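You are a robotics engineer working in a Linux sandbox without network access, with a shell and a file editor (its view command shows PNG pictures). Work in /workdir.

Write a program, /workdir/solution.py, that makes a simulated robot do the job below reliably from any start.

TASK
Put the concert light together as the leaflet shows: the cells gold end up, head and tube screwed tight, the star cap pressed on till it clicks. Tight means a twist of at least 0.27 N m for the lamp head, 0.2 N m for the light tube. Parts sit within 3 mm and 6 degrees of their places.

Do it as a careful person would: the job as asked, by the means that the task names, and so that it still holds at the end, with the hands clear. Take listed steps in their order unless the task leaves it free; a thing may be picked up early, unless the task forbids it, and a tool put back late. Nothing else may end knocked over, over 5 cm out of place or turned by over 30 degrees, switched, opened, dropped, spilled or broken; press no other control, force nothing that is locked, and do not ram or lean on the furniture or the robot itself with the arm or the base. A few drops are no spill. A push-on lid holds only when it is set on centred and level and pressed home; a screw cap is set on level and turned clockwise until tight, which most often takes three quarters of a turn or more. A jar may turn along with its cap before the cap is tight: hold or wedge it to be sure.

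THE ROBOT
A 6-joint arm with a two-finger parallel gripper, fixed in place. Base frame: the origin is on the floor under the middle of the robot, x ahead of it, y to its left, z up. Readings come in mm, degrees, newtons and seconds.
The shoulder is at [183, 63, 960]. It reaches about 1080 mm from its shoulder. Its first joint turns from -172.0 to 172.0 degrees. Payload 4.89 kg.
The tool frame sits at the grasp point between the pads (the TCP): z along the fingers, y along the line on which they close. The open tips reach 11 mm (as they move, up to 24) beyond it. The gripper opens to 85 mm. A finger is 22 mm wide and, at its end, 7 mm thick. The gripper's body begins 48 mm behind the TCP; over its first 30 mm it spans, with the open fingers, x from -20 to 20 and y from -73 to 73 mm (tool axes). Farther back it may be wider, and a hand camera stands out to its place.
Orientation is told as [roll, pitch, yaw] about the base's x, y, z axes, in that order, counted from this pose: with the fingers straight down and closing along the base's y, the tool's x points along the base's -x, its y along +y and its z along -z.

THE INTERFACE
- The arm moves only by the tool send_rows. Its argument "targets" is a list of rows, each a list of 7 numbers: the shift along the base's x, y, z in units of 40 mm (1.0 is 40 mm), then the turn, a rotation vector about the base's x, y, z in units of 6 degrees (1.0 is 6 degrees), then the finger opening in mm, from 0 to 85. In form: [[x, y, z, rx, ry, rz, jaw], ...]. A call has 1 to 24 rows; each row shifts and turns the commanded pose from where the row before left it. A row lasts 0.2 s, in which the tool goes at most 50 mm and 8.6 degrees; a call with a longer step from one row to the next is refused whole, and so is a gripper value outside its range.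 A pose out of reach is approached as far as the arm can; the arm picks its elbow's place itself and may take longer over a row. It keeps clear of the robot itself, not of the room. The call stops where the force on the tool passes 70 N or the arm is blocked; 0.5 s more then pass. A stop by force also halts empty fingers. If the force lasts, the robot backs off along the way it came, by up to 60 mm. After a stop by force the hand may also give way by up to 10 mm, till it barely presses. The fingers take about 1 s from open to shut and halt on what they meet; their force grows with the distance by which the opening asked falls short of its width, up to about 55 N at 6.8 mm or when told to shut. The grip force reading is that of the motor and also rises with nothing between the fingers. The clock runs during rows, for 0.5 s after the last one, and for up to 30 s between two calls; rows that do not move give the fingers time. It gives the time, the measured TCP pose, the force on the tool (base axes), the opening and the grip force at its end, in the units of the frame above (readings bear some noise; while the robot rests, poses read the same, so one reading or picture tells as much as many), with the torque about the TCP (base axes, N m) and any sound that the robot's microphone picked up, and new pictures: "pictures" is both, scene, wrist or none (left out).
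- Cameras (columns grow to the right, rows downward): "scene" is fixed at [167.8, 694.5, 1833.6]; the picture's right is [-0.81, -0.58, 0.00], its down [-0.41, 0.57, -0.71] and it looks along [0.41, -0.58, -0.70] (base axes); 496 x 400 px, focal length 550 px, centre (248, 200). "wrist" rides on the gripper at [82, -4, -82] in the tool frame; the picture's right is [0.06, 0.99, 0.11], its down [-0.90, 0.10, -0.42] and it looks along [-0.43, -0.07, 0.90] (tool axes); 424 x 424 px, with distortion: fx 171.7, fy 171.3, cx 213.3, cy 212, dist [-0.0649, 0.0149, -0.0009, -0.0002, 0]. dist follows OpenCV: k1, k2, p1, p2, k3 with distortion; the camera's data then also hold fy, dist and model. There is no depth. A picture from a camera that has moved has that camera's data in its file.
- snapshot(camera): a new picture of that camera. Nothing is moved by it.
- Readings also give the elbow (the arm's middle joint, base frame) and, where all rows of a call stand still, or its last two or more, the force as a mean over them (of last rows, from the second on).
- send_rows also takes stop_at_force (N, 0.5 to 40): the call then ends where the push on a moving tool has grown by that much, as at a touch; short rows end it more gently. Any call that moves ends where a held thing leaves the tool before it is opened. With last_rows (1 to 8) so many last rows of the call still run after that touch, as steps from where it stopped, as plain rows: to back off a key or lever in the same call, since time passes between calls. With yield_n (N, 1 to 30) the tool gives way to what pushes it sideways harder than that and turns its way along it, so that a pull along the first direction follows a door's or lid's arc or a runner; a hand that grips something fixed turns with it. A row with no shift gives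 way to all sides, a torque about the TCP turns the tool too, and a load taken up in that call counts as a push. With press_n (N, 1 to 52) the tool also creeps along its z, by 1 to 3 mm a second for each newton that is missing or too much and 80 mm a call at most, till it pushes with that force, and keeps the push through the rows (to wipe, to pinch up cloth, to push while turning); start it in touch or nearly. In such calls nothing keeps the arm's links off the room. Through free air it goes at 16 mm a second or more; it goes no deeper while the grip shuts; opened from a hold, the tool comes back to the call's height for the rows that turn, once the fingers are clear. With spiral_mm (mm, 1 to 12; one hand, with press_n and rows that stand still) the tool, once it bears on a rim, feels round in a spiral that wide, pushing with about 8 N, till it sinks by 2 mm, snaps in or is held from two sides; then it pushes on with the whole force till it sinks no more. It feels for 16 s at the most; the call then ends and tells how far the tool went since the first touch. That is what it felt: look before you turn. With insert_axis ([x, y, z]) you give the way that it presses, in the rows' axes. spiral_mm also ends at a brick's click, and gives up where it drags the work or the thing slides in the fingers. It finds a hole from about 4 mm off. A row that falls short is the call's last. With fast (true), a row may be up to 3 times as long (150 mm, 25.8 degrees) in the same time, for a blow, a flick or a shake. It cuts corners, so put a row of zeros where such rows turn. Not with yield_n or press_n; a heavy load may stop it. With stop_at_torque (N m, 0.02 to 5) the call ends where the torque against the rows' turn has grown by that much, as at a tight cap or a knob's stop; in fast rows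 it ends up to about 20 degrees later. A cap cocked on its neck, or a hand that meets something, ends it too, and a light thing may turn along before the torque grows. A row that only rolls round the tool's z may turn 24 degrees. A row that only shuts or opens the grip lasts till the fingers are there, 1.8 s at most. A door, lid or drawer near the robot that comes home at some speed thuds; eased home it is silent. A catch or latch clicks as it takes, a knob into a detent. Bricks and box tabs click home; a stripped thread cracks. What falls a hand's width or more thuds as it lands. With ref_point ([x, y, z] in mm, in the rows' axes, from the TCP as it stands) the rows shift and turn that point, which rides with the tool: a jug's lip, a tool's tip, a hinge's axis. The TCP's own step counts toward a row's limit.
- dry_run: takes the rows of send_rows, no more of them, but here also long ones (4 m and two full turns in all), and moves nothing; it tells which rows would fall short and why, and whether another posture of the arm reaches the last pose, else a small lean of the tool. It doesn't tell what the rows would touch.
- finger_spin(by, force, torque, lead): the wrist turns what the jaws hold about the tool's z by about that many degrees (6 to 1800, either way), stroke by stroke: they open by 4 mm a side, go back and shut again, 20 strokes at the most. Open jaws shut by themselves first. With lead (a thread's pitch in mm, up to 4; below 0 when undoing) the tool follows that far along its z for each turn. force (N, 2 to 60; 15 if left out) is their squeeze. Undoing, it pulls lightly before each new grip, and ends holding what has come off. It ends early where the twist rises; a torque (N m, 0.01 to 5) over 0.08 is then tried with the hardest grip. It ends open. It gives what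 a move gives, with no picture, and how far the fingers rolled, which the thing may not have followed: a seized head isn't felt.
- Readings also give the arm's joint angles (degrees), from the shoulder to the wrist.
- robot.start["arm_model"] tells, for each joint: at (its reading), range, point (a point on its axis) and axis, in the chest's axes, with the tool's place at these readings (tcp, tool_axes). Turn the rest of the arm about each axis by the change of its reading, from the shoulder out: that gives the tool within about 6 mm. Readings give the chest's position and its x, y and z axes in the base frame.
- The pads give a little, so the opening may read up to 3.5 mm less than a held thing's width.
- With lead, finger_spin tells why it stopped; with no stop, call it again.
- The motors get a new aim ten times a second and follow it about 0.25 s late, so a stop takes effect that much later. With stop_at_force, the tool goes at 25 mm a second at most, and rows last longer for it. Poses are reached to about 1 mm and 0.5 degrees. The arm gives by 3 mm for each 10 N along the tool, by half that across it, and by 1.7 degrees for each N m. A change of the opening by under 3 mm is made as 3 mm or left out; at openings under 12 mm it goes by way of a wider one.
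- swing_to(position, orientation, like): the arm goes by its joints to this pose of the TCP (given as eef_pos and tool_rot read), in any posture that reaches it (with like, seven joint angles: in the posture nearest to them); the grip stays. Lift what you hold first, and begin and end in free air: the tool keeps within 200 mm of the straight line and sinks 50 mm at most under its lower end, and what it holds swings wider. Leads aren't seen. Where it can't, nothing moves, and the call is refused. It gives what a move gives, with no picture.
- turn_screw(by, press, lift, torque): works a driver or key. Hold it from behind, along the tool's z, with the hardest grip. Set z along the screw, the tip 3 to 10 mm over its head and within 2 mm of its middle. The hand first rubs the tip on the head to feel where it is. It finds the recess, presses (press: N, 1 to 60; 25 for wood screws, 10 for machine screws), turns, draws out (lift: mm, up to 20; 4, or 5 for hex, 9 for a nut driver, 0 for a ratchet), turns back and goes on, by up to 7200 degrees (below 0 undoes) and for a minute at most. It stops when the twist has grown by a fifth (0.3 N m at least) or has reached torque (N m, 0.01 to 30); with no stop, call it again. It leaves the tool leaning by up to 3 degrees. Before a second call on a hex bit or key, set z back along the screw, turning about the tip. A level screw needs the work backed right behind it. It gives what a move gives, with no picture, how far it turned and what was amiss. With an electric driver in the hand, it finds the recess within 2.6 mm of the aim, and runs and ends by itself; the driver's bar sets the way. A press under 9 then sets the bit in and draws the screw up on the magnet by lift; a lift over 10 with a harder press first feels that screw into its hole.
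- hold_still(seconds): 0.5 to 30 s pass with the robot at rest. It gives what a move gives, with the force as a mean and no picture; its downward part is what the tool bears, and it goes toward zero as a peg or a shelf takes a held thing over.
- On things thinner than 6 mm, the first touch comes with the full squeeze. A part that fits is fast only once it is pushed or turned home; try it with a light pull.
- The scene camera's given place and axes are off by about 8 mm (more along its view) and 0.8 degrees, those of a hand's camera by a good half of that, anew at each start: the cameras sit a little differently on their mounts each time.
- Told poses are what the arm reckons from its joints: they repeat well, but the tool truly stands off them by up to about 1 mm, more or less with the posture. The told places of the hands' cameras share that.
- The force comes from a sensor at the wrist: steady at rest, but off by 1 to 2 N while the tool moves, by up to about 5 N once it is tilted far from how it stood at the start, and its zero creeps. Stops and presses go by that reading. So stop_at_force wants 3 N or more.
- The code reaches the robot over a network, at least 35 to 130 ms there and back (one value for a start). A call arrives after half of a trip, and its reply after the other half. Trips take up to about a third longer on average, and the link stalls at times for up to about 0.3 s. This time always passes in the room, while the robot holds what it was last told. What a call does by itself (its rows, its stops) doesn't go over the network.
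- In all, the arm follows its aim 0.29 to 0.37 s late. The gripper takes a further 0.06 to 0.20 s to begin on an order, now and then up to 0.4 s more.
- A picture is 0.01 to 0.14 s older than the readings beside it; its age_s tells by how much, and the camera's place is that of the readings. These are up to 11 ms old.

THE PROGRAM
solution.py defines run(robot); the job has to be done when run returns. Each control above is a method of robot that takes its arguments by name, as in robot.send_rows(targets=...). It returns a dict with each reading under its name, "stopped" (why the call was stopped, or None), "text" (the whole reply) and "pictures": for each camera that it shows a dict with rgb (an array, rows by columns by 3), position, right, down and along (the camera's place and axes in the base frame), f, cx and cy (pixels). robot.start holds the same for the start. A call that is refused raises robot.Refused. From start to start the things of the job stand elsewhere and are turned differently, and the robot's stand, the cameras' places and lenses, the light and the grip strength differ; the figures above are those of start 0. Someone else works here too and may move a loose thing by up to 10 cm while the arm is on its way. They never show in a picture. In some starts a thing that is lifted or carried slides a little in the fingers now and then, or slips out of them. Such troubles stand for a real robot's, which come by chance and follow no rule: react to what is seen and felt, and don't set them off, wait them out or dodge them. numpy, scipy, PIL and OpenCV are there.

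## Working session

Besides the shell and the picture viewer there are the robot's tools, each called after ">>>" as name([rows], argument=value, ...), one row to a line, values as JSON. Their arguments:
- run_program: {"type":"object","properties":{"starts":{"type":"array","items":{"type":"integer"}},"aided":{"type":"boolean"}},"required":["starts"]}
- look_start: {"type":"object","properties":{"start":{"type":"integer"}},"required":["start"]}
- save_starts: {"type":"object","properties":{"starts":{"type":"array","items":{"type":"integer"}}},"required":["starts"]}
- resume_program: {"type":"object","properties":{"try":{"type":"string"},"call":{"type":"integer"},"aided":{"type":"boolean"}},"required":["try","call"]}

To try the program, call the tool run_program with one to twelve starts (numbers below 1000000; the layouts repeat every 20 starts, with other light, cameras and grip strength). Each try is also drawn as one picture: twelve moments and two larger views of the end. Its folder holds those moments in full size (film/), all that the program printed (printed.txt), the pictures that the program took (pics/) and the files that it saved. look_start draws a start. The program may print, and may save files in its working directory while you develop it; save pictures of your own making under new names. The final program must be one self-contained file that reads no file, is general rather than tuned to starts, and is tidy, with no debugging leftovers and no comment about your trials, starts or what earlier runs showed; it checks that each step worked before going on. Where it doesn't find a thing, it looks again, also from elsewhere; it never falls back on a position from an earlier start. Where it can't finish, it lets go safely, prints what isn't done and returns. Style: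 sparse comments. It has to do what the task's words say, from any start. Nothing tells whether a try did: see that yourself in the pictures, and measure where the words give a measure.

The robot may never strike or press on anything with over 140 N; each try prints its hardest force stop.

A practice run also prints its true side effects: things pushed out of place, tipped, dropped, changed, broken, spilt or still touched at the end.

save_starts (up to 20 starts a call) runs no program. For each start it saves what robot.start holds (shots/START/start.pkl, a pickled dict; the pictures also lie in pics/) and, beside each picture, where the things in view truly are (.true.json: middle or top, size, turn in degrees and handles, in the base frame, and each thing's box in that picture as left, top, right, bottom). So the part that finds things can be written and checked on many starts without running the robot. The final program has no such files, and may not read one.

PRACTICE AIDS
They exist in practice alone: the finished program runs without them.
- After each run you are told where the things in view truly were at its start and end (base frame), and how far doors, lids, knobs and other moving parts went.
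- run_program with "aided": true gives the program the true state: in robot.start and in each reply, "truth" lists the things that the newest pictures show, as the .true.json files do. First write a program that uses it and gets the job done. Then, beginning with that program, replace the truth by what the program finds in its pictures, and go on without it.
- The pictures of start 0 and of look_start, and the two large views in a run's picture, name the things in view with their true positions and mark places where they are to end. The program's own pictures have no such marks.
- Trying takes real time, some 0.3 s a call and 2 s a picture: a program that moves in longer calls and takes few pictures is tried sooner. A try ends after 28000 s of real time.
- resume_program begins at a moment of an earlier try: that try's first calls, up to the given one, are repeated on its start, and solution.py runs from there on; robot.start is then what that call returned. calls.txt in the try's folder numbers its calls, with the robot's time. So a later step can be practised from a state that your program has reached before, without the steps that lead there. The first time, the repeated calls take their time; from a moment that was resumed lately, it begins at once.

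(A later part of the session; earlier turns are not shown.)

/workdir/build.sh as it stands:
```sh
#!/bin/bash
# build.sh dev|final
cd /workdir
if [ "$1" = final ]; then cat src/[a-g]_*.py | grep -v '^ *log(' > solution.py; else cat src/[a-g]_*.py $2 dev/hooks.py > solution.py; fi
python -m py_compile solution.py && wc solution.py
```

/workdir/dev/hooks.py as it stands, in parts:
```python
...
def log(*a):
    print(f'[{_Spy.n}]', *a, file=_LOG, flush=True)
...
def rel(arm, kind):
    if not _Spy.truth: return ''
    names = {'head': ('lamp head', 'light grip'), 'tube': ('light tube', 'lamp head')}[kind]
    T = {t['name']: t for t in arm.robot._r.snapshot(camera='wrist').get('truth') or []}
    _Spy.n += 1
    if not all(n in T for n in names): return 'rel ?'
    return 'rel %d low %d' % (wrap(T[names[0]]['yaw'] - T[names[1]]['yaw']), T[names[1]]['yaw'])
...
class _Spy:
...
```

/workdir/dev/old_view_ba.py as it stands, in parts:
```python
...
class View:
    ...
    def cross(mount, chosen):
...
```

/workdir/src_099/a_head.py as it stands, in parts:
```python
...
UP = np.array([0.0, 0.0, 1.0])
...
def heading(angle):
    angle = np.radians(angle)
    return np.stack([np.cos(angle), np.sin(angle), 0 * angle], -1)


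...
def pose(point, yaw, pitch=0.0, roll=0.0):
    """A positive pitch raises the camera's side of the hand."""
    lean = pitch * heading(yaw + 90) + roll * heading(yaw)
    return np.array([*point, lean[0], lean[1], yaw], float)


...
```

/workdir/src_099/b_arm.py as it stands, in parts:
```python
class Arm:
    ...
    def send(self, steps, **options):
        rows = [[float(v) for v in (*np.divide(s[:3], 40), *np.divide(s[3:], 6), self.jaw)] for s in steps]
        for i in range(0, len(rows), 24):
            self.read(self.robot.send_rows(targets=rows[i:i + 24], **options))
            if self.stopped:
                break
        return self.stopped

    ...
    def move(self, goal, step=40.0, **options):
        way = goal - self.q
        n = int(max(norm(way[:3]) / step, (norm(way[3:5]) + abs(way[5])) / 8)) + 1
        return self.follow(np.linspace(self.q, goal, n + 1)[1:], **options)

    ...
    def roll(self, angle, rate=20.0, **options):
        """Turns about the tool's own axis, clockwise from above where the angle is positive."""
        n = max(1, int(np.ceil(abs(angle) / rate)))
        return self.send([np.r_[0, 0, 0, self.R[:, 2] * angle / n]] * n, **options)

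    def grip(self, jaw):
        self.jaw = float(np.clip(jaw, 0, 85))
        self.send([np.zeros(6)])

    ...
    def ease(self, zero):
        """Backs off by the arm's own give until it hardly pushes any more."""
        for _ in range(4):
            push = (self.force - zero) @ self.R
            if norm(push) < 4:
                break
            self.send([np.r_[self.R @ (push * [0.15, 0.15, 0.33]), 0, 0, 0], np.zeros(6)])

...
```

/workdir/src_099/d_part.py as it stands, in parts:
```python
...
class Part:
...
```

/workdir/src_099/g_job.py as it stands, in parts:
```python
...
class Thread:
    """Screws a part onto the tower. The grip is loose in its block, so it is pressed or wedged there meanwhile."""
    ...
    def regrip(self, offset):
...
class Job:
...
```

>>> run_program(starts=[212,213,214,215,216,217,218,219,232,234,236,238], aided=true)

```text
start 212: the program ran to its end; ended at 973 s after 636 calls; force stops 0; side effects: none; picture: runs/101_start212/film.png
truly, at the start (base frame, mm): slim cell middle [456.0, -14.0, 773.0], turned 72.0 degrees; slim cell middle [460.0, -54.0, 773.0], turned 126.0 degrees; slim cell middle [464.0, -93.0, 773.0], turned 56.0 degrees; glitter rod middle [469.0, -135.0, 798.0], turned -21.0 degrees; lamp head middle [561.0, -347.0, 769.0], turned -147.0 degrees; light tube middle [604.0, -430.0, 763.0], turned -157.0 degrees; star cap middle [488.0, -516.0, 756.0], turned 3.0 degrees; light grip middle [591.0, -209.0, 796.0], turned -90.0 degrees; leaflet middle [757.0, -179.0, 871.0], turned -89.0 degrees; cell holder middle [462.0, -74.0, 758.0], turned -84.0 degrees
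truly, at the end (base frame, mm): glitter rod middle [591.0, -209.0, 910.0], turned 180.0 degrees; lamp head middle [591.0, -209.0, 851.0], turned -94.0 degrees; light tube middle [591.0, -209.0, 917.0], turned -145.0 degrees; star cap middle [591.0, -209.0, 974.0], turned 30.0 degrees; light grip middle [591.0, -209.0, 796.0], turned -46.0 degrees; leaflet middle [757.0, -179.0, 871.0], turned -89.0 degrees; cell holder middle [462.0, -74.0, 758.0], turned -84.0 degrees
The concert light is put together.

start 213: the program ran to its end; ended at 1189 s after 905 calls; force stops 0; side effects: none; picture: runs/101_start213/film.png
truly, at the start (base frame, mm): slim cell middle [511.0, 142.0, 774.0], turned 126.0 degrees; slim cell middle [519.0, 105.0, 774.0], turned 94.0 degrees; slim cell middle [528.0, 69.0, 774.0], turned 14.0 degrees; glitter rod middle [537.0, 31.0, 797.0], turned 8.0 degrees; lamp head middle [526.0, -163.0, 770.0], turned -89.0 degrees; light tube middle [608.0, -281.0, 764.0], turned -111.0 degrees; star cap middle [646.0, -410.0, 757.0], turned 145.0 degrees
truly, at the end (base frame, mm): glitter rod middle [603.0, -121.0, 901.0], turned -116.0 degrees; lamp head middle [603.0, -121.0, 846.0], turned 148.0 degrees; light tube middle [603.0, -121.0, 908.0], turned 73.0 degrees; star cap middle [603.0, -121.0, 961.0], turned 141.0 degrees; light grip middle [603.0, -121.0, 795.0], turned 107.0 degrees; leaflet middle [793.0, 48.0, 892.0], turned -87.0 degrees; cell holder middle [524.0, 87.0, 759.0], turned -77.0 degrees
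Setback: the arm was stopped on its way (stopped in row 8: the held thing left the tool; the commanded pose is now the measured one).
The concert light is put together.

start 214: the program ran to its end; ended at 869 s after 603 calls; force stops 0; side effects: none; picture: runs/101_start214/film.png
truly, at the start (base frame, mm): slim cell middle [594.0, 123.0, 763.0], turned -158.0 degrees; slim cell middle [584.0, 84.0, 763.0], turned 25.0 degrees; slim cell middle [575.0, 44.0, 763.0], turned -166.0 degrees; glitter rod middle [565.0, 3.0, 789.0], turned -123.0 degrees; lamp head middle [634.0, -183.0, 759.0], turned -23.0 degrees; light tube middle [527.0, -177.0, 753.0], turned -66.0 degrees; star cap middle [674.0, -302.0, 746.0], turned -13.0 degrees; cell holder middle [580.0, 64.0, 748.0], turned -103.0 degrees; light grip middle [630.0, -48.0, 787.0], turned -87.0 degrees; leaflet middle [788.0, 77.0, 869.0], turned -84.0 degrees
truly, at the end (base frame, mm): glitter rod middle [630.0, -48.0, 903.0], turned 177.0 degrees; lamp head middle [631.0, -48.0, 842.0], turned 76.0 degrees; light tube middle [631.0, -48.0, 909.0], turned -151.0 degrees; star cap middle [631.0, -48.0, 967.0], turned 6.0 degrees; light grip middle [631.0, -48.0, 787.0], turned -177.0 degrees; leaflet middle [788.0, 77.0, 869.0], turned -84.0 degrees; cell holder middle [580.0, 64.0, 748.0], turned -103.0 degrees
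The concert light is put together.

start 215: the program ran to its end; ended at 1162 s after 856 calls; force stops 0; side effects: none; picture: runs/101_start215/film.png
truly, at the start (base frame, mm): slim cell middle [572.0, -1.0, 765.0], turned -176.0 degrees; slim cell middle [589.0, -36.0, 765.0], turned -24.0 degrees; slim cell middle [606.0, -70.0, 765.0], turned 67.0 degrees; glitter rod middle [624.0, -107.0, 789.0], turned 31.0 degrees; lamp head middle [359.0, -657.0, 761.0], turned -42.0 degrees; light tube middle [514.0, -447.0, 756.0], turned 1.0 degrees; star cap middle [410.0, -546.0, 748.0], turned 175.0 degrees; light grip middle [517.0, -309.0, 787.0], turned -99.0 degrees
truly, at the end (base frame, mm): glitter rod middle [517.0, -309.0, 897.0], turned -146.0 degrees; lamp head middle [517.0, -309.0, 840.0], turned -102.0 degrees; light tube middle [517.0, -309.0, 904.0], turned 141.0 degrees; star cap middle [517.0, -309.0, 959.0], turned -164.0 degrees; light grip middle [517.0, -309.0, 787.0], turned -44.0 degrees; leaflet middle [815.0, -315.0, 883.0], turned -112.0 degrees; cell holder middle [598.0, -53.0, 750.0], turned -64.0 degrees
The concert light is put together.

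start 216: the program ran to its end; ended at 929 s after 624 calls; force stops 0; side effects: none; picture: runs/101_start216/film.png
truly, at the start (base frame, mm): slim cell middle [631.0, 252.0, 759.0], turned 67.0 degrees; slim cell middle [654.0, 218.0, 759.0], turned 6.0 degrees; slim cell middle [677.0, 184.0, 759.0], turned -120.0 degrees; glitter rod middle [702.0, 148.0, 785.0], turned -172.0 degrees; lamp head middle [546.0, -105.0, 755.0], turned -75.0 degrees; light tube middle [670.0, -327.0, 749.0], turned 160.0 degrees; star cap middle [659.0, -168.0, 741.0], turned 37.0 degrees; cell holder middle [666.0, 201.0, 743.0], turned -56.0 degrees; light grip middle [669.0, -47.0, 783.0], turned -86.0 degrees
truly, at the end (base frame, mm): glitter rod middle [669.0, -47.0, 901.0], turned 25.0 degrees; lamp head middle [669.0, -47.0, 839.0], turned 3.0 degrees; light tube middle [669.0, -47.0, 908.0], turned -83.0 degrees; star cap middle [669.0, -47.0, 967.0], turned 48.0 degrees; light grip middle [669.0, -47.0, 783.0], turned 2.0 degrees; leaflet middle [904.0, -67.0, 864.0], turned -95.0 degrees; cell holder middle [666.0, 201.0, 743.0], turned -56.0 degrees
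The concert light is put together.

start 217: the program ran to its end; ended at 962 s after 622 calls; force stops 0; side effects: none; picture: runs/101_start217/film.png
truly, at the start (base frame, mm): slim cell middle [533.0, 240.0, 774.0], turned -49.0 degrees; slim cell middle [529.0, 199.0, 774.0], turned -3.0 degrees; slim cell middle [524.0, 158.0, 774.0], turned -45.0 degrees; glitter rod middle [519.0, 115.0, 800.0], turned 95.0 degrees; lamp head middle [766.0, 42.0, 770.0], turned 162.0 degrees; light tube middle [587.0, -165.0, 764.0], turned 63.0 degrees; star cap middle [809.0, -178.0, 756.0], turned 78.0 degrees; cell holder middle [526.0, 179.0, 758.0], turned -96.0 degrees
truly, at the end (base frame, mm): glitter rod middle [664.0, 11.0, 915.0], turned -128.0 degrees; lamp head middle [664.0, 11.0, 854.0], turned 176.0 degrees; light tube middle [664.0, 11.0, 922.0], turned -63.0 degrees; star cap middle [664.0, 11.0, 981.0], turned 72.0 degrees; light grip middle [664.0, 11.0, 797.0], turned -134.0 degrees; leaflet middle [924.0, 81.0, 879.0], turned -88.0 degrees; cell holder middle [526.0, 179.0, 758.0], turned -96.0 degrees
The concert light is put together.

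start 218: the program ran to its end; ended at 1143 s after 756 calls; force stops 0; side effects: none; picture: runs/101_start218/film.png
truly, at the start (base frame, mm): slim cell middle [534.0, 70.0, 759.0], turned -125.0 degrees; slim cell middle [551.0, 32.0, 759.0], turned -21.0 degrees; slim cell middle [568.0, -5.0, 759.0], turned -24.0 degrees; glitter rod middle [586.0, -45.0, 785.0], turned -175.0 degrees; lamp head middle [713.0, -74.0, 754.0], turned 75.0 degrees; light tube middle [526.0, -266.0, 749.0], turned 5.0 degrees; star cap middle [721.0, -298.0, 741.0], turned 96.0 degrees; light grip middle [655.0, -194.0, 782.0], turned -86.0 degrees; cell holder middle [560.0, 13.0, 743.0], turned -65.0 degrees
truly, at the end (base frame, mm): glitter rod middle [655.0, -194.0, 900.0], turned -92.0 degrees; lamp head middle [655.0, -194.0, 839.0], turned 116.0 degrees; light tube middle [655.0, -194.0, 907.0], turned -75.0 degrees; star cap middle [655.0, -194.0, 966.0], turned 41.0 degrees; light grip middle [655.0, -194.0, 782.0], turned 169.0 degrees; cell holder middle [560.0, 13.0, 743.0], turned -65.0 degrees; leaflet middle [962.0, -152.0, 873.0], turned -90.0 degrees
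The concert light is put together.

start 219: the program ran to its end; ended at 984 s after 664 calls; force stops 0; side effects: none; picture: runs/101_start219/film.png
truly, at the start (base frame, mm): slim cell middle [539.0, 61.0, 774.0], turned -44.0 degrees; slim cell middle [540.0, 23.0, 774.0], turned -106.0 degrees; slim cell middle [541.0, -16.0, 774.0], turned 79.0 degrees; glitter rod middle [541.0, -57.0, 799.0], turned 57.0 degrees; lamp head middle [655.0, -300.0, 770.0], turned 172.0 degrees; light tube middle [699.0, -185.0, 765.0], turned -7.0 degrees; star cap middle [496.0, -334.0, 758.0], turned 37.0 degrees; cell holder middle [540.0, 3.0, 760.0], turned -89.0 degrees
truly, at the end (base frame, mm): glitter rod middle [620.0, -175.0, 908.0], turned 141.0 degrees; lamp head middle [620.0, -174.0, 850.0], turned 12.0 degrees; light tube middle [620.0, -174.0, 914.0], turned -93.0 degrees; star cap middle [620.0, -174.0, 970.0], turned 58.0 degrees; light grip middle [620.0, -174.0, 796.0], turned 35.0 degrees; cell holder middle [540.0, 3.0, 760.0], turned -89.0 degrees; leaflet middle [888.0, -30.0, 886.0], turned -105.0 degrees
The concert light is put together.

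start 232: the program ran to its end; ended at 994 s after 658 calls; force stops 0; side effects: none; picture: runs/101_start232/film.png
truly, at the start (base frame, mm): slim cell middle [456.0, -14.0, 773.0], turned 72.0 degrees; slim cell middle [460.0, -54.0, 773.0], turned 126.0 degrees; slim cell middle [464.0, -93.0, 773.0], turned 56.0 degrees; glitter rod middle [469.0, -135.0, 798.0], turned -21.0 degrees; lamp head middle [561.0, -347.0, 769.0], turned -147.0 degrees; light tube middle [604.0, -430.0, 763.0], turned -157.0 degrees; star cap middle [488.0, -516.0, 756.0], turned 3.0 degrees
truly, at the end (base frame, mm): glitter rod middle [592.0, -209.0, 910.0], turned -114.0 degrees; lamp head middle [592.0, -209.0, 851.0], turned 63.0 degrees; light tube middle [592.0, -209.0, 917.0], turned -81.0 degrees; star cap middle [592.0, -209.0, 974.0], turned 30.0 degrees; light grip middle [592.0, -209.0, 796.0], turned 110.0 degrees; leaflet middle [757.0, -179.0, 871.0], turned -89.0 degrees; cell holder middle [462.0, -74.0, 758.0], turned -84.0 degrees
The concert light is put together.

start 234: the program ran to its end; ended at 950 s after 600 calls; force stops 0; side effects: none; picture: runs/101_start234/film.png
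truly, at the start (base frame, mm): slim cell middle [594.0, 123.0, 763.0], turned -158.0 degrees; slim cell middle [584.0, 84.0, 763.0], turned 25.0 degrees; slim cell middle [575.0, 44.0, 763.0], turned -166.0 degrees; glitter rod middle [565.0, 3.0, 789.0], turned -123.0 degrees; lamp head middle [634.0, -183.0, 759.0], turned -23.0 degrees; light tube middle [527.0, -177.0, 753.0], turned -66.0 degrees; star cap middle [674.0, -302.0, 746.0], turned -13.0 degrees; light grip middle [630.0, -48.0, 787.0], turned -87.0 degrees; cell holder middle [580.0, 64.0, 748.0], turned -103.0 degrees
truly, at the end (base frame, mm): glitter rod middle [630.0, -47.0, 903.0], turned -131.0 degrees; lamp head middle [630.0, -48.0, 842.0], turned 96.0 degrees; light tube middle [630.0, -48.0, 909.0], turned -99.0 degrees; star cap middle [630.0, -48.0, 967.0], turned 6.0 degrees; light grip middle [630.0, -48.0, 787.0], turned -159.0 degrees; leaflet middle [788.0, 77.0, 869.0], turned -84.0 degrees; cell holder middle [580.0, 64.0, 748.0], turned -103.0 degrees
The concert light is put together.

start 236: the program ran to its end; ended at 930 s after 607 calls; force stops 0; side effects: none; picture: runs/101_start236/film.png
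truly, at the start (base frame, mm): slim cell middle [631.0, 252.0, 759.0], turned 67.0 degrees; slim cell middle [654.0, 218.0, 759.0], turned 6.0 degrees; slim cell middle [677.0, 184.0, 759.0], turned -120.0 degrees; glitter rod middle [702.0, 148.0, 785.0], turned -172.0 degrees; lamp head middle [546.0, -105.0, 755.0], turned -75.0 degrees; light tube middle [670.0, -327.0, 749.0], turned 160.0 degrees; star cap middle [659.0, -168.0, 741.0], turned 37.0 degrees; light grip middle [669.0, -47.0, 783.0], turned -86.0 degrees; cell holder middle [666.0, 201.0, 743.0], turned -56.0 degrees; leaflet middle [904.0, -67.0, 864.0], turned -95.0 degrees
truly, at the end (base frame, mm): glitter rod middle [669.0, -47.0, 901.0], turned 26.0 degrees; lamp head middle [669.0, -47.0, 839.0], turned -16.0 degrees; light tube middle [669.0, -47.0, 908.0], turned -81.0 degrees; star cap middle [669.0, -47.0, 967.0], turned 49.0 degrees; light grip middle [669.0, -47.0, 783.0], turned -14.0 degrees; leaflet middle [904.0, -67.0, 864.0], turned -95.0 degrees; cell holder middle [666.0, 201.0, 743.0], turned -56.0 degrees
The concert light is put together.

start 238: the program ran to its end; ended at 1017 s after 701 calls; force stops 0; side effects: none; picture: runs/101_start238/film.png
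truly, at the start (base frame, mm): slim cell middle [534.0, 70.0, 759.0], turned -125.0 degrees; slim cell middle [551.0, 32.0, 759.0], turned -21.0 degrees; slim cell middle [568.0, -5.0, 759.0], turned -24.0 degrees; glitter rod middle [586.0, -45.0, 785.0], turned -175.0 degrees; lamp head middle [713.0, -74.0, 754.0], turned 75.0 degrees; light tube middle [526.0, -266.0, 749.0], turned 5.0 degrees; star cap middle [721.0, -298.0, 741.0], turned 96.0 degrees; cell holder middle [560.0, 13.0, 743.0], turned -65.0 degrees
truly, at the end (base frame, mm): glitter rod middle [655.0, -194.0, 900.0], turned -39.0 degrees; lamp head middle [655.0, -194.0, 839.0], turned 117.0 degrees; light tube middle [655.0, -194.0, 907.0], turned -26.0 degrees; star cap middle [655.0, -194.0, 966.0], turned 41.0 degrees; light grip middle [655.0, -194.0, 782.0], turned 169.0 degrees; cell holder middle [560.0, 13.0, 743.0], turned -65.0 degrees; leaflet middle [962.0, -152.0, 873.0], turned -90.0 degrees
The concert light is put together.
```

```bash
cd /workdir && cat dev/tw.py | head -30; python dev/tw.py 101 | cut -c1-420
```

```text
import sys,re,glob
for d in sorted(sum([glob.glob(f'/workdir/runs/{a}*') for a in sys.argv[1:]],[])):
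    print('==',d.split('/')[-1]); line=''
    for l in open(d+'/log.txt'):
        l=l.replace('np.float64',''); w=l.split()
        if len(w)<2: continue
        if w[1]=='placed' and w[2] in('head','tube'):
            print(line); line=f'{w[0]} {w[2]} {w[4] if len(w)>4 else ""}: '
        elif w[1]=='stroke': line+=('>' if w[3]=='300' else '<')
        elif w[1]=='wedge': line+=' W'
        elif w[1]=='twist' and w[2]!='-12': line+=' %s%s:%d'%('r' if w[2][0]=='-' else '', (int(w[7])%120 if len(w)>7 and w[7]!='?' else ''), round(100*float(w[3])))
        elif w[1]=='spin': line+=' '+' '.join(w[1:])
        elif w[1]=='SETBACK': line+=' !'+l.strip()
    print(line)
== 101_start212

[291] head -30: >>>> W 83:16 79:22 75:27 72:32 72:39 72:17 72:47 72:56 72:42 72:18 72:61
[477] tube -33: >>>> W 76:12 74:12 69:12 69:19 69:32 69:39 69:24 69:24 69:51 69:28 69:27 69:52
== 101_start213

[288] head -38: >>>> W 87:8 82:19 81:15 81:11 79:18 77:32 75:34 74:28 74:20 74:28 71:37 70:47 68:31 69:21 69:30 W 71:16 68:16 68:11 66:18 63:29 62:25 62:24 62:18 62:27 58:44 56:35 57:24 57:19 56:34 55:31 W 58:5 57:17 55:25 53:31 53:13 53:14 52:21 50:35 50:18 52:13 50:27 48:35 46:19 47:12 47:24
[599] tube 163: >>>> W 63:5 59:13 55:16 52:17 48:20 45:30 45:17 45:8 45:26 45:41 45:30 45:15 45:30 45:35 45:18 W 45:15 45:31 45:22 45:7 45:17 46:33 46:30 45:16 46:32 46:39 46:29 46:17 46:30 45:54 46:26 W 45:8 46:21 46:26 45:12 45:12 46:25 45:20 45:5 45:22 45:40 45:31 45:13 45:37 45:46 45:20 ![832] SETBACK the arm was stopped on its way (stopped in row 8: the held thing left the tool; the commanded pose is now the mea
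== 101_start214

[268] head 77: >>> W 32:10 29:17 28:14 28:19 25:29 23:32 21:30 21:38 18:48 16:66 15:66
[457] tube -61: >>> W 27:12 24:10 22:16 20:9 17:17 13:24 13:23 13:19 13:14 13:37 13:46 13:59
== 101_start215

[344] head 88: >>>> W 106:4 102:12 100:13 99:14 97:24 96:20 94:22 95:22 94:21 93:37 91:36 91:21 91:14 92:11 91:14 W 91:14 88:14 86:22 84:19 85:17 83:25 82:33 80:35 79:30 79:20 79:32 78:32 76:32 77:22 78:11 W 79:13 78:18 75:27 74:31 73:28 73:24 73:26 72:36 71:41 71:44 70:34 69:31 69:22 68:39 66:47
[650] tube -10: >>>> W 14:6 10:10 6:12 3:22 3:35 3:26 3:17 3:28 3:41 3:21 2:16 3:33 3:43 2:29 2:21 W 3:26 3:32 3:19 3:26 3:42 3:32 3:17 3:32 2:51 3:37 3:26 3:42 3:49
== 101_start216

[302] head 22: >>>> W 14:4 11:13 10:10 10:19 7:30 5:45 1:56 119:64
[484] tube -75: >>>> W 43:9 39:11 36:13 33:8 33:25 34:46 34:51
== 101_start217

[275] head -108: >>>> W 83:18 80:32 80:27 79:32 78:36 76:49 74:63 73:63
[472] tube 49: >>>> W 8:11 5:15 2:20 1:34 1:33 1:39 1:35 1:29 1:45 1:63
== 101_start218

[325] head 177: >>>>> W 83:13 83:15 80:18 76:28 72:33 68:35 67:52 68:43 67:54 67:55 68:42 68:31 67:63 67:55
[523] tube 39: >>>>> W 61:8 58:14 54:21 50:22 49:35 49:21 49:19 49:24 49:32 49:45 49:42 49:31 48:24 49:10 49:24 W 49:17 49:13 49:0 49:21 49:43 49:32 49:5 49:22 48:51
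== 101_start219

[272] head -88: >>>> W 9:3 6:18 2:33 119:33 117:42 115:37 113:25 113:24 111:36 109:52 107:36 107:32 107:29 105:47 103:58 W 109:15 106:38 104:41 102:46 100:42 101:29 101:43 98:41 97:57 97:38 98:43 95:55 94:55
[508] tube 162: >>>> W 22:18 17:18 16:41 16:39 16:22 15:29 16:46 15:38 15:23 16:33 15:47
== 101_start232

[287] head -29: >>>>> W 80:20 75:23 73:48 72:16 72:60 73:62
[488] tube -125: >>>>> W 97:4 96:18 96:36 96:25 97:9 96:23 96:48 96:28 97:16 96:41 97:43
== 101_start234

[266] head 76: >>> W 37:4 33:17 30:22 28:33 27:30 26:21 26:23 25:34 21:55 19:57 19:38 20:29 18:51 15:64
[446] tube -30: >>>> W 58:12 54:16 50:16 46:20 44:30 44:48 44:39 45:21 44:37 45:58
== 101_start236

[278] head 23: >>>> W 14:4 10:17 8:36 5:37 2:44 3:35 2:33 0:41 0:64 117:72
[469] tube -55: >>>> W 54:13 55:31 54:43 55:41 54:37 55:33 54:56
== 101_start238

[274] head 179: >>>>> W 77:12 73:12 72:17 68:18 68:37 68:32 68:30 67:28 68:36 68:39 68:37 68:53 67:57 68:44 68:35 W 68:27 68:23 68:19 68:55 68:68
[519] tube 88: >>>>> W 104:18 100:9 97:14 98:15 98:48 98:57
```

```bash
cd /workdir && for d in runs/101_start*; do echo -n "${d##*start}: "; grep "sunk" $d/log.txt | awk '{printf "%s ", substr($3,1,2)}'; echo -n " | pressed "; grep "pressed to" $d/log.txt | awk '{printf "%s ", $4}'; grep heard $d/log.txt | cut -d' ' -f1,6- | tr '\n' ';' | cut -c1-200; echo; done
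```

```text
212: ce ce ce he he ro tu ca  | pressed 0.6 0.6 0.4 -0.3 -0.1 [625] heard: snap;

213: ce ce ce he he he ro tu ca  | pressed 0.5 0.6 0.9 0.6 1.1 [832] heard: thud;[894] heard: snap;

214: ce ce ce he ro tu ca  | pressed 0.7 0.4 0.4 -0.1 0.4 [592] heard: snap;

215: ce ce ce he he he he he he ro tu ca  | pressed 0.6 0.4 0.4 0.5 0.8 [845] heard: snap;

216: ce ce ce he he ro tu ca  | pressed 0.9 1.0 0.7 0.3 0.9 [613] heard: snap;

217: ce ce ce he ro tu tu ca  | pressed 0.5 0.5 0.5 -0.1 0.5 [611] heard: snap;

218: ce ce ce he he he he he ro tu ca  | pressed 0.6 0.4 0.4 -0.5 -0.7 [745] heard: snap;

219: ce ce ce he ro tu ca  | pressed 0.4 0.5 0.3 0.2 0.4 [653] heard: snap;

232: ce ce ce he he ro tu ca  | pressed 0.7 0.6 0.7 0.1 0.4 [647] heard: snap;

234: ce ce ce he ro tu ca  | pressed 1.0 1.0 0.8 0.3 0.8 [589] heard: snap;

236: ce ce ce he ro tu ca  | pressed 0.7 0.7 0.7 0.4 1.0 [595] heard: snap;

238: ce ce ce he ro tu ca  | pressed 0.4 0.5 0.3 0.4 0.6 [690] heard: snap;
```

```bash
cd /workdir && ls; ls -t dev | head -60; grep -n "twist\|stroke\|wedge" runs/101_start213/log.txt | head -56 | cut -d: -f2-
```

```text
__pycache__
build.sh
dev
final_100.py
mk.sh
pics
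runs
shots
solution.py
src
src_052
src_090
src_091
src_095
src_099
start0
lint.py
gold.py
e6.py
x_slip.py
e5.py
e4.py
e3.py
ed.py
e2.py
e1.py
t1.py
sl.py
b1.py
sc.py
x_prep.py
x.py
x_lib.py
s3.py
s1.py
s2.py
lib2.py
tw.py
v4.py
z4.py
z3.py
x_t2.py
z2.py
z1.py
x_t1.py
hooks.py
ih1.py
dims.py
tw1.py
sc1.py
sur2.py
mounts2.pkl
lib.py
sur1.py
col.pkl
col1.py
v3.py
v2.py
cal2.py
old_view_ba.py
fing5.py
fing.pkl
fing4.py
fing3.py
fing2.py
v1.py
fing1.py
fing0.py
mounts.pkl
cal1.py
crop.py
t6.py
stub.py
t5.py
t4.py
turns.py
[297]    stroke head 300 1.3 tw 0.01 rel 23 low -89
[308]    stroke head 300 1.3 tw 0.04 rel 83 low -90
[319]    stroke head 300 1.1 tw 0.04 rel 143 low -90
[333]    stroke head 300 0.0 tw 0.1 rel 91 low 22
[342]    wedge head 22
[354]      twist 5 0.08 lean 7.7 rel 87 low 22 1.3 0.4
[356]      twist 5 0.19 lean 7.8 rel 82 low 22 1.3 0.3
[359]      twist 5 0.15 lean 8.5 rel 81 low 19 1.4 0.1
[361]      twist 5 0.11 lean 8.6 rel 81 low 14 1.5 0.0
[363]      twist 5 0.18 lean 8.7 rel 79 low 11 1.5 0.1
[365]      twist 5 0.32 lean 8.6 rel 77 low 8 1.6 0.1
[367]      twist 5 0.34 lean 8.5 rel 75 low 6 1.7 0.0
[370]      twist 5 0.28 lean 9.1 rel 74 low 3 1.8 -0.1
[372]      twist 5 0.2 lean 9.1 rel 74 low -2 1.9 -0.1
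[374]      twist 5 0.28 lean 9.3 rel 74 low -7 2.0 -0.1
[376]      twist 5 0.37 lean 8.9 rel 71 low -9 2.0 0.0
[378]      twist 5 0.47 lean 9.1 rel 70 low -12 2.0 -0.1
[380]      twist 5 0.31 lean 9.3 rel 68 low -16 2.0 0.0
[382]      twist 5 0.21 lean 9.5 rel 69 low -22 2.0 -0.3
[384]      twist 5 0.3 lean 9.5 rel 69 low -27 2.0 -0.3
[394]    wedge head 22
[405]      twist 5 0.16 lean 6.7 rel 71 low -33 1.3 0.3
[408]      twist 5 0.16 lean 7.6 rel 68 low -35 1.4 0.2
[410]      twist 5 0.11 lean 7.5 rel 68 low -40 1.5 0.2
[413]      twist 5 0.18 lean 8.1 rel 66 low -43 1.5 0.1
[415]      twist 5 0.29 lean 8.3 rel 63 low -45 1.6 0.1
[417]      twist 5 0.25 lean 8.2 rel 62 low -49 1.7 0.0
[419]      twist 5 0.24 lean 8.4 rel 62 low -53 1.8 -0.1
[421]      twist 5 0.18 lean 8.5 rel 62 low -59 1.9 -0.1
[424]      twist 5 0.27 lean 9.0 rel 62 low -63 2.0 -0.2
[426]      twist 5 0.44 lean 9.0 rel 58 low -64 2.0 -0.2
[428]      twist 5 0.35 lean 9.1 rel 56 low -67 2.0 -0.2
[430]      twist 5 0.24 lean 9.2 rel 57 low -73 2.0 -0.3
[432]      twist 5 0.19 lean 9.5 rel 57 low -79 2.0 -0.3
[434]      twist 5 0.34 lean 9.5 rel 56 low -82 2.0 -0.3
[436]      twist 5 0.31 lean 9.6 rel 55 low -86 2.0 -0.5
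[447]    wedge head 22
[458]      twist 5 0.05 lean 6.4 rel 58 low -94 1.3 0.4
[460]      twist 5 0.17 lean 6.3 rel 57 low -98 1.3 0.5
[462]      twist 5 0.25 lean 6.3 rel 55 low -101 1.4 0.4
[465]      twist 5 0.31 lean 7.1 rel 53 low -104 1.5 0.4
[467]      twist 5 0.13 lean 7.0 rel 53 low -109 1.6 0.4
[469]      twist 5 0.14 lean 7.1 rel 53 low -114 1.6 0.4
[471]      twist 5 0.21 lean 7.0 rel 52 low -118 1.6 0.4
[473]      twist 5 0.35 lean 7.1 rel 50 low -121 1.7 0.4
[475]      twist 5 0.18 lean 6.9 rel 50 low -126 1.8 0.4
[478]      twist 5 0.13 lean 7.8 rel 52 low -133 1.9 0.3
[480]      twist 5 0.27 lean 7.9 rel 50 low -136 1.9 0.2
[482]      twist 5 0.35 lean 7.6 rel 48 low -139 2.0 0.2
[485]      twist 5 0.19 lean 8.4 rel 46 low -143 2.0 0.3
[487]      twist 5 0.12 lean 8.7 rel 47 low -149 2.0 0.3
[489]      twist 5 0.24 lean 8.8 rel 47 low -153 2.0 0.3
[608]    stroke tube 300 1.5 tw 0.0 rel -136 low -108
[619]    stroke tube 300 0.9 tw 0.04 rel -75 low -109
[632]    stroke tube 300 1.2 tw 0.04 rel -14 low -110
[644]    stroke tube 300 0.2 tw 0.09 rel -54 low -10
```

```bash
cd /workdir && for d in runs/0*; do n=$(grep -c "twist" $d/log.txt 2>/dev/null); [ "${n:-0}" -gt 70 ] && echo -n "${d#runs/}:$n "; done; echo; cat dev/x_t2.py | head -70
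```

```text
090_start1:138 091_start0:175 091_start19:169 091_start2:430 091_start8:187 


def run(robot):
    job = Job(robot); arm = job.arm
    s = 0.991
    foot = arm.p - UP * (9 * s + 3 + reach_of_tips(37.5))
    job.room.table = foot[2] - 82 * s
    part = Part('head', foot, UP, s)
    arm.grip(55)
    _Spy.truth = robot.snapshot(camera='wrist')['truth']
    for k in range(2):
        zero = job.regrip(part, arm.square(part.foot) + 150)
        arm.press(50)
        for _ in range(5):
            arm.roll(60, 10, press_n=50)
            log('roll', round((zero[1] - arm.torque) @ arm.R[:, 2], 2), arm.p[2], rel(arm, 'head'))
        arm.ease(zero[0])
    zero = job.regrip(part, arm.square(part.foot))
    r = robot.finger_spin(by=200, force=40, torque=0.4, lead=1.5)
    log(r['text']); arm.read(r)
    log(rel(arm, 'head'))
    for k in range(1):
        zero = job.regrip(part, arm.square(part.foot) - 150)
        arm.press(50)
        for _ in range(10):
            arm.roll(-30, 5, press_n=50)
            log('undo', round((zero[1] - arm.torque) @ arm.R[:, 2], 2), arm.p[2], rel(arm, 'head'))
        arm.ease(zero[0])
```

```bash
cd /workdir && python dev/tw.py 091_start2 091_start19 092 093 094 095 | cut -c1-900 | head -60
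```

```text
== 091_start19

[263] head -87: >>>> W 11:-2 8:1 5:12 3:16 1:31 r4:4 r7:-1 W<<<<< spin 48 true [24.0]
[459] head 79: >>>> W 51:36 r55:-11 r58:-11 W<<<<< spin -59 true [-56.0]
[648] head -43: >>>> W 45:5 42:13 40:19 38:15 38:15 37:17 35:27 34:32 r37:8 r41:2 W<<<<< spin -37 true [-29.0]
[857] head 90: >>>> W 62:56 r65:-11 r69:-12 W<<<<< spin 30 true [11.0]
[1049] head -105: >>>> W 113:-1 111:1 108:10 106:20 103:30 r107:6 r110:2 W<<<<< spin 58 true [38.0]
[1241] head 39: >>>> W 11:13 10:18 7:31 r11:9 r13:5 W<<<<< spin -39 true [-41.0]
[1442] head -70: >>>> W 22:11 19:19 17:27 16:31 r20:8 r21:3 W<<<<< spin 2 true [1.0]
[1639] head 73: >>>> W 42:10 40:17 40:22 38:28 36:37 r39:11 r42:5 W<<<<< spin -60 true [43.0]
[1834] head -127: >>>> W 85:8 82:19 80:23 79:23 78:24 77:19 77:19 77:19 76:19 74:29 74:26 73:33 r75:11 r78:1 W<<<<< spin -49 true [-47.0]
[2053] head 9: >>>> W 102:11 99:20 96:25 95:31 r97:11 r100:4 W<<<<< spin -32 true [-9.0]
[2245] head -106: >>>> W 106:9 103:18 100:23 98:32 r100:8 r103:4 W<<<<< spin 48 true [36.0]
[2447] head 67: >>>> W 40:9 36:15 34:24 32:23 32:27 31:31 r34:12 r37:4 W<<<<< spin -54 true [-42.0]
[2638] head -177: >>>> W 36:7 32:15 29:22 27:31 r29:9 r33:2 W<<<<< spin 4 true [1.0]
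[2831] head -14: >>>> W 76:3 74:8 70:14 68:19 67:26 66:30 64:36 62:34 61:32 61:29 60:25 59:28 58:38 56:45 54:44
[3016] tube 107: >>>> W 81:9 81:6 80:11 80:21 81:28 81:24 80:18 80:25 81:40 81:40 80:35 80:23 80:30 80:46
== 091_start2

[295] head 75: >>>>> W 88:3 85:10 82:14 81:23 79:27 77:29 76:28 75:27 75:31 r78:10 r82:3 W<<<<<< spin -56 true [41.0]
[527] head -118: >>>>> W 11:-1 7:9 4:14 4:20 1:29 119:33 r3:12 r5:4 W<<<<<< spin -56 true [-15.0]
[752] head 64: >>>>>> W 82:5 82:3 82:12 79:22 76:23 74:28 72:32 r72:-5 r74:-10 W<<<<<<< spin -44 true [-8.0]
[999] head 105: >>>>>> W 110:6 107:13 105:24 102:28 101:39 r104:10 r107:6 W<<<<<<< spin 57 true [-45.0]
[1235] head 131: >>>>>> W 15:4 14:6 14:7 11:16 9:26 8:31 r11:8 r13:3 W<<<<<<< spin -42 true [34.0]
[1465] head -143: >>>>>> W 101:3 97:13 96:19 94:16 93:13 92:22 90:20 89:24 87:33 r90:11 r94:0 W<<<<<<< spin 34 true [4.0]
[1709] head 102: >>>>>> W 104:16 101:21 99:20 99:15 99:16 98:13 97:18 97:20 97:28 96:29 95:34 r97:15 r100:5 W<<<<<<< spin 49 true [7.0]
[1950] head 137: >>>>>> W 22:7 20:13 17:22 16:30 13:39 r17:15 r20:9 W<<<<<<< spin -50 true [34.0]
[2200] head 156: >>>>>> W 39:5 37:8 34:14 32:16 32:26 29:34 r32:9 r35:6 W<<<<<<< ![2425] SETBACK the head did not come off>>>>> W 43:5 43:5 41:7 38:12 38:15 37:10 35:21 34:23 32:24 30:32 r33:11 r35:0 W<<<<<< spin 39 true [57.0]
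[2692] head -65: >>>>> W 72:11 70:20 67:27 65:28 61:27 61:26 60:28 60:26 60:23 60:27 60:35 r60:-3 r61:-4 W<<<<<< spin 24 true [-7.0]
[2936] head 152: >>>>> W 40:-2 39:6 35:16 33:16 32:28 29:37 r32:17 r35:7 W<<<<<< spin -57 true [-49.0]
[3157] head -102: >>>>>> W 22:3 20:1 21:6 17:13 15:19 15:25 12:32 r15:8 r18:3 W<<<<<<< spin -55 true [50.0]
[3421] head -56: >>>>>> W 80:7 81:9 78:17 77:14 76:20 74:14 72:20 71:27 69:35 r69:-6 r70:-21 70:23 69:33 69:41 69:47 69:42 70:34 69:26 69:20 r69:-2 r69:-13 W<<<<<<< spin 56 true [49.0]
[3694] head -3: >>>>>> W 117:19 114:24 113:32 r115:11 r118:6 W<<<<<<< spin -38 true [29.0]
[3958] head -55: >>>>> W 80:1 81:13 79:19 76:27 73:30 69:30 r69:0 r72:-14 W<<<<<< spin 54 true [-29.0]
[4175] head 113: >>>>> W 118:5 115:8 116:6 113:14 112:20 109:27 107:31 r110:11 r113:3 W<<<<<< spin -55 true [39.0]
[4414] head -36: >>>>> W 98:-1 96:4 93:5 91:11 88:14 86:26 84:31 r87:7 r90:1 W<<<<<< spin -24 true [-11.0]
[4635] head 65: >>>>>> W 83:2 82:3 82:14 79:23 77:27 75:30 71:33 r71:-2 r73:-13 W<<<<<<< spin 29 true [-10.0]
[4895] head 147: >>>>>> W 24:19 21:30 r24:8 r27:5 W<<<<<<< spin -48 true [19.0]
[5165] head 177: >>>>> W 75:11 73:12 71:20 69:19 66:24 64:27 63:35 r63:-8 r63:-11 W<<<<<< spin 47 true [-57.0]
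[5407] head -3: >>>>>> W 0:8 119:7 119:15 116:24 113:37 r117:9 r0:4 W<<<<<<< spin -37 true [-18.0]
[5672] head 10: >>>>> W 19:-3 17:2 15:8 14:6 12:13 10:23 8:29 7:30 5:39 4:47 3:41 3:40 2:28 2:24 1:22 2:23 1:24> W 1:7 2:12 118:22 117:30 116:32 114:41 114:40 113:34 113:33 113:25 112:25 112:27 112:24> W 113:2 112:10 112:14 110:23 109:36 108:42 106:42 107:35 106:35 106:30 106:21 106:13 106:8> W 106:3 107:7 106:8 105:21 104:25 104:30 103:32 103:38 103:35 102:29 103:23 102:21 102:16 102:23 101:17> ![5983] SETBACK the head did not come tight>>>>>> W 100:4 100:17 99:35 r100:-1 r101:-9 W<<<<<<< ![6210] SETBACK the head did not come off>>> W 7:11 5:22 3:28 1:41 r3:15 r6:8 W<<<< ![6376] SETBACK the head did not come off>>>>> W 19:5 14:14 13:20 11:29 9:35 r12:7 r15:5 W<<<<<< spin 55 true [7.0]
[6616] head 133: >>>>>> W 13:11 14:9 11:21 9:29 8:32 r11:9 r13:4 W<<<<<<< spin -37 true [44.0]
[6871] head 170: >>>>>> W 66:14 64:26 62:24 58:29 55:29 54:34 r55:3 r55:-6 W<<<<<<< spin -44 true [46.0]
[7159] head -63: >>>>> W 74:8 74:9 72:13 69:18 67:16 67:26 64:29 62:31 r62:-4 r63:-6 W<<<<<< spin -56 true [-32.0]
[7380] head 138: >>>>> W 24:7 21:13 17:17 15:23 14:28 12:31 r16:8 r18:4 W<<<<<< ![7585] SETBACK the head did not come off
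== 092_start4
>>>> W 45:-2 43:1 41:12 38:17 35:32 33:38 30:51 30:39 30:37 30:29 29:35 27:46 W<
== 093_start4
>>>> W 47:-3 46:-2 45:0 43:6 42:11 40:12 39:16 W<
== 094_start4
>>>< W 95:5 85:2 75:4 65:11 57:17 54:1 52:4 W r56:-19 r62:-11 r68:-5 r74:-3 r80:-2 r86:-4<
== 095_start10

[265] head -12: >>>> W 18:9 14:16 10:17 8:17 5:27 4:25 1:35 118:53 116:54 114:50 112:42 111:41 109:51 108:57 105:56
[461] tube 0: >>>> W 26:25 26:24 26:28 26:37 26:55 26:52
== 095_start11
 ![58] SETBACK the arm was stopped on its way (stopped in row 18: the held thing left the tool; the commanded pose is now the measured one)
[334] head 175: >>>> W 99:18 95:30 92:41 89:53 88:49 86:48 85:50 84:62 82:74
[514] tube 69: >>>> W 110:17 110:11 109:33 110:44 110:36 109:28 110:33 110:56
== 095_start12
```

```bash
cd /workdir && for r in 092 093 094; do echo == $r; grep -v "inspect\|spot\|still\|found" runs/${r}_start4/log.txt | cut -c1-110 | head -48; done
```

```text
== 092
[2] begin rel -83 low -99
[13]    stroke head 300 1.6 tw 0.04 rel -21 low -101
[29]    stroke head 300 1.3 tw 0.05 rel 41 low -103
[39]    stroke head 300 1.5 tw 0.05 rel 103 low -105
[50]    stroke head 300 0.9 tw 0.12 rel -73 low 132
[58]    wedge head 1.3
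[70]      twist 4 -0.02 lean 7.3 rel -75 low 129 1.3
[72]      twist 4 0.01 lean 7.2 rel -77 low 127 1.3
[74]      twist 4 0.12 lean 7.3 rel -79 low 126 1.3
[77]      twist 4 0.17 lean 8.0 rel -82 low 125 1.3
[79]      twist 4 0.32 lean 7.9 rel -85 low 124 1.4
[81]      twist 4 0.38 lean 7.9 rel -87 low 122 1.5
[83]      twist 4 0.51 lean 7.8 rel -90 low 121 1.6
[85]      twist 4 0.39 lean 8.0 rel -90 low 118 1.6
[87]      twist 4 0.37 lean 8.1 rel -90 low 114 1.7
[89]      twist 4 0.29 lean 8.0 rel -90 low 110 1.8
[91]      twist 4 0.35 lean 8.1 rel -91 low 107 1.9
[94]      twist 4 0.46 lean 8.4 rel -93 low 105 2.0
[100] released rel -90 low 100
[106]    wedge head 1.3
[119]      twist -12 -0.07 lean 8.4 rel -80 low 102 1.3
[122]      twist -12 -0.18 lean 9.1 rel -73 low 107 1.3
[124]      twist -12 -0.31 lean 9.2 rel -65 low 111 1.3
[136]    stroke head -200 0.0 tw -0.18 rel -64 low -51
[141] end rel -66 low -49
[141] cpu 1
== 093
[2] begin rel -83 low -99
[11]    stroke head 300 1.2 tw 0.03 rel -21 low -101
[22]    stroke head 300 1.3 tw 0.05 rel 40 low -102
[33]    stroke head 300 1.8 tw 0.02 rel 102 low -105
[44]    stroke head 300 0.8 tw 0.14 rel -75 low 133
[52]    wedge head 1.3
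[64]      twist 2 -0.03 lean 7.2 rel -73 low 128 1.3
[66]      twist 2 -0.02 lean 7.3 rel -74 low 127 1.3
[69]      twist 2 -0.0 lean 8.1 rel -75 low 126 1.3
[71]      twist 2 0.06 lean 8.1 rel -77 low 126 1.3
[73]      twist 2 0.11 lean 8.0 rel -78 low 125 1.3
[75]      twist 2 0.12 lean 7.9 rel -80 low 125 1.3
[77]      twist 2 0.16 lean 8.0 rel -81 low 124 1.3
[82] released rel -80 low 123
[89]    wedge head 1.3
[101]      twist -12 -0.13 lean 7.5 rel -71 low 126 1.3
[103]      twist -12 -0.19 lean 7.6 rel -61 low 128 1.3
[106]      twist -12 -0.17 lean 8.9 rel -50 low 129 1.3
[119]    stroke head -100 -0.1 tw -0.04 rel 47 low 133
[124] end rel 47 low 133
[124] cpu 0
== 094
[2] begin rel -83 low -99
[11]    stroke head 300 1.2 tw 0.02 rel -21 low -101
[22]    stroke head 300 1.2 tw 0.04 rel 40 low -102
[33]    stroke head 300 1.1 tw 0.04 rel 102 low -104
[44]    stroke head 120 0.4 tw 0.02 rel -17 low -105
[52]    wedge head 1.3
[63]      twist 10 0.05 lean 5.5 rel -25 low -107 1.3
[66]      twist 10 0.02 lean 5.5 rel -35 low -107 1.3
[69]      twist 10 0.04 lean 5.4 rel -45 low -107 1.3
[72]      twist 10 0.11 lean 5.3 rel -55 low -107 1.3
[75]      twist 9.1 0.17 lean 5.3 rel -63 low -108 1.3
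[78]      twist 3.5 0.01 lean 6.2 rel -66 low -109 1.4
[83]      twist 2 0.04 lean 7.3 rel -68 low -109 1.4
[89] released rel -69 low -109
[95]    wedge head 1.3
[107]      twist -6 -0.19 lean 6.8 rel -64 low -109 1.3
[109]      twist -6 -0.11 lean 7.2 rel -58 low -109 1.3
[111]      twist -6 -0.05 lean 7.4 rel -52 low -109 1.3
[113]      twist -6 -0.03 lean 7.6 rel -46 low -109 1.3
[115]      twist -6 -0.02 lean 7.9 rel -40 low -109 1.3
[117]      twist -6 -0.04 lean 8.0 rel -34 low -109 1.3
[129]    stroke head -100 -0.4 tw -0.06 rel 64 low -108
[134] end rel 64 low -108
[134] cpu 1
```

```bash
cd /workdir && grep "bearings" runs/101_start213/log.txt; awk '$1>=488 && $1<=500' runs/101_start213/moves.txt | cut -c1-150
cat > dev/x_undo.py <<'EOF'


def run(robot):
    job = Job(robot); arm = job.arm
    arm.grip(85)
    _Spy.truth = robot.snapshot(camera='wrist')['truth']
    T = {t['name']: np.array(t['centre'], float) for t in _Spy.truth}
    s = (T['lamp head'][2] - T['light grip'][2]) / 55
    part = Part('head', T['lamp head'] - UP * 22 * s, UP, s)
    job.room.table = part.foot[2] - 82 * s
    th = Thread(arm, job.room, part)
    log('begin', rel(arm, 'head'))
    for k in range(3):
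        zero = th.regrip(-20)
        home, pivot, axis = arm.p, np.r_[part.foot[:2], job.room.table + 18], heading(arm.q[5] + 240)
        moment = 1.5
        for _ in range(18):
            for _ in range(14):
                felt = np.cross(arm.p - pivot, zero[0] - arm.force) / 1000 + zero[1] - arm.torque
                if felt @ axis > moment or norm(arm.q[3:5]) > 10:
                    break
                arm.send([np.r_[0, 0, 0, axis * 0.8], np.zeros(6)], ref_point=list(pivot - arm.p), press_n=22)
            arm.roll(-5, 2.5, press_n=22)
            twist = (zero[1] - arm.torque) @ arm.R[:, 2]
            log('     twist', -5, round(twist, 2), 'lean', round(norm(arm.q[3:5]), 1), rel(arm, 'head'), round(moment, 2))
            moment = min(2.0, moment + 0.1 * (twist < -0.15))
        arm.move(pose(home, arm.q[5]), step=4)
        arm.ease(zero[0])
EOF
./build.sh dev dev/x_undo.py
```

```text
[26] bearings [-1.   -0.21 -9.58 -0.2   0.09 -0.13] scale 0.929 table 749.6
488 mount.fasten.screw.wrench.roll 654.1 [601.9, -110.9, 859.6] [-6.8, -5.6, -30.8] F [-0.6, -12.1, 23.2] T [0.83, 0.14, 0.25] o 34.8 
490 mount.fasten.screw.wrench.move.follow 655.7 [604.1, -120.3, 858.3] [-1.4, -0.8, -31.6] F [-2.9, -4.6, 22.6] T [-0.43, 0.08, 0.01] o 34.8 
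491 mount.fasten.screw.wrench.ease 656.8 [603.3, -120.2, 858.4] [-1.0, -0.9, -31.6] F [1.7, -4.1, 6.4] T [-0.4, -0.18, 0.0] o 34.8 
492 mount.fasten.screw.wrench.ease 657.9 [603.2, -120.3, 858.5] [-1.1, -0.7, -31.6] F [1.1, -4.1, 2.4] T [-0.43, -0.1, 0.01] o 34.8 
493 mount.fasten.screw.wrench.ease 658.9 [603.5, -120.5, 858.6] [-1.1, -0.4, -31.6] F [0.2, -3.4, 2.6] T [-0.34, -0.09, 0.02] o 34.8 
494 mount.fasten.screw.grip 660.5 [602.8, -118.9, 857.7] [-0.7, 0.1, -31.6] F [0.0, -0.2, 0.7] T [0.03, 0.01, 0.0] o 55.2 
495 mount.fasten.screw.lift 661.9 [603.0, -119.3, 908.0] [-0.7, 0.1, -31.6] F [0.4, -0.3, 0.7] T [0.05, 0.05, -0.03] o 55.2 
496 mount.confirm.inspect.circle.travel.move.follow 665.9 [604.6, -120.8, 916.9] [-0.1, -0.1, -146.7] F [-0.2, -0.2, 0.5] T [0.06, -0.01, -0.02] o 85.
497 mount.confirm.inspect.circle 666.8 [604.6, -120.7, 916.8] [-0.1, -0.1, -146.6] F [-0.1, -0.3, 0.4] T [0.06, 0.0, -0.02] o 85.2 
499 mount.confirm.inspect.circle.travel.move.follow 671.0 [604.5, -120.5, 916.9] [0.0, 0.1, -26.2] F [0.2, -0.1, 0.6] T [0.03, 0.04, -0.02] o 85.2 
500 mount.confirm.inspect.circle 671.9 [604.5, -120.5, 916.9] [0.0, 0.1, -26.3] F [0.2, -0.2, 0.4] T [0.05, 0.05, -0.02] o 85.2 
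 1297  8117 66030 solution.py
```

>>> resume_program(try="101_start213", call=495, aided=true)

```text
start 213: the program ran to its end; ended at 813 s after 181 calls; force stops 0; side effects: wr head is still touched; wr head was turned back after it was tightened; picture: runs/102_start213/film.png
truly, at the start (base frame, mm): slim cell middle [511.0, 142.0, 774.0], turned 126.0 degrees; slim cell middle [519.0, 105.0, 774.0], turned 94.0 degrees; slim cell middle [528.0, 69.0, 774.0], turned 14.0 degrees; glitter rod middle [537.0, 31.0, 797.0], turned 8.0 degrees; lamp head middle [526.0, -163.0, 770.0], turned -89.0 degrees; light tube middle [608.0, -281.0, 764.0], turned -111.0 degrees; star cap middle [646.0, -410.0, 757.0], turned 145.0 degrees
truly, at the end (base frame, mm): glitter rod middle [537.0, 31.0, 797.0], turned 8.0 degrees; lamp head middle [603.0, -118.0, 847.0], turned 150.0 degrees; light tube middle [570.0, -301.0, 799.0], turned 39.0 degrees; star cap middle [646.0, -410.0, 757.0], turned 145.0 degrees; light grip middle [602.0, -119.0, 795.0], turned -98.0 degrees; cell holder middle [524.0, 87.0, 759.0], turned -77.0 degrees; leaflet middle [792.0, 48.0, 892.0], turned -87.0 degrees
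```

```bash
cd /workdir && python dev/tw.py 102 | cut -c1-900; head -1 runs/102*/log.txt
```

```text
== 102_start213
 r49:-18 r52:-28 r55:-32 r57:-35 r59:-32 r60:-18 r60:-25 r62:-41 r65:-50 r66:-51 r67:-39 r66:-32 r68:-56 r71:-58 r74:-68 r78:-55 r81:-43 r80:-29 r79:-12 r83:-20 r87:-22 r91:-27 r94:-34 r97:-40 r102:-38 r105:-37 r110:-28 r116:-18 r2:-20 r10:-23 r16:-22 r21:-17 r26:-18 r32:-15 r37:-15 r43:-11 r43:-7 r48:-7 r53:-9 r58:-9 r63:-10 r67:-11 r72:-9 r77:-12 r82:-10 r87:-13 r92:-12 r97:-16 r102:-14 r107:-13 r112:-11 r118:-6 r4:-8 r9:-5
[3] begin rel 47 low -154
```

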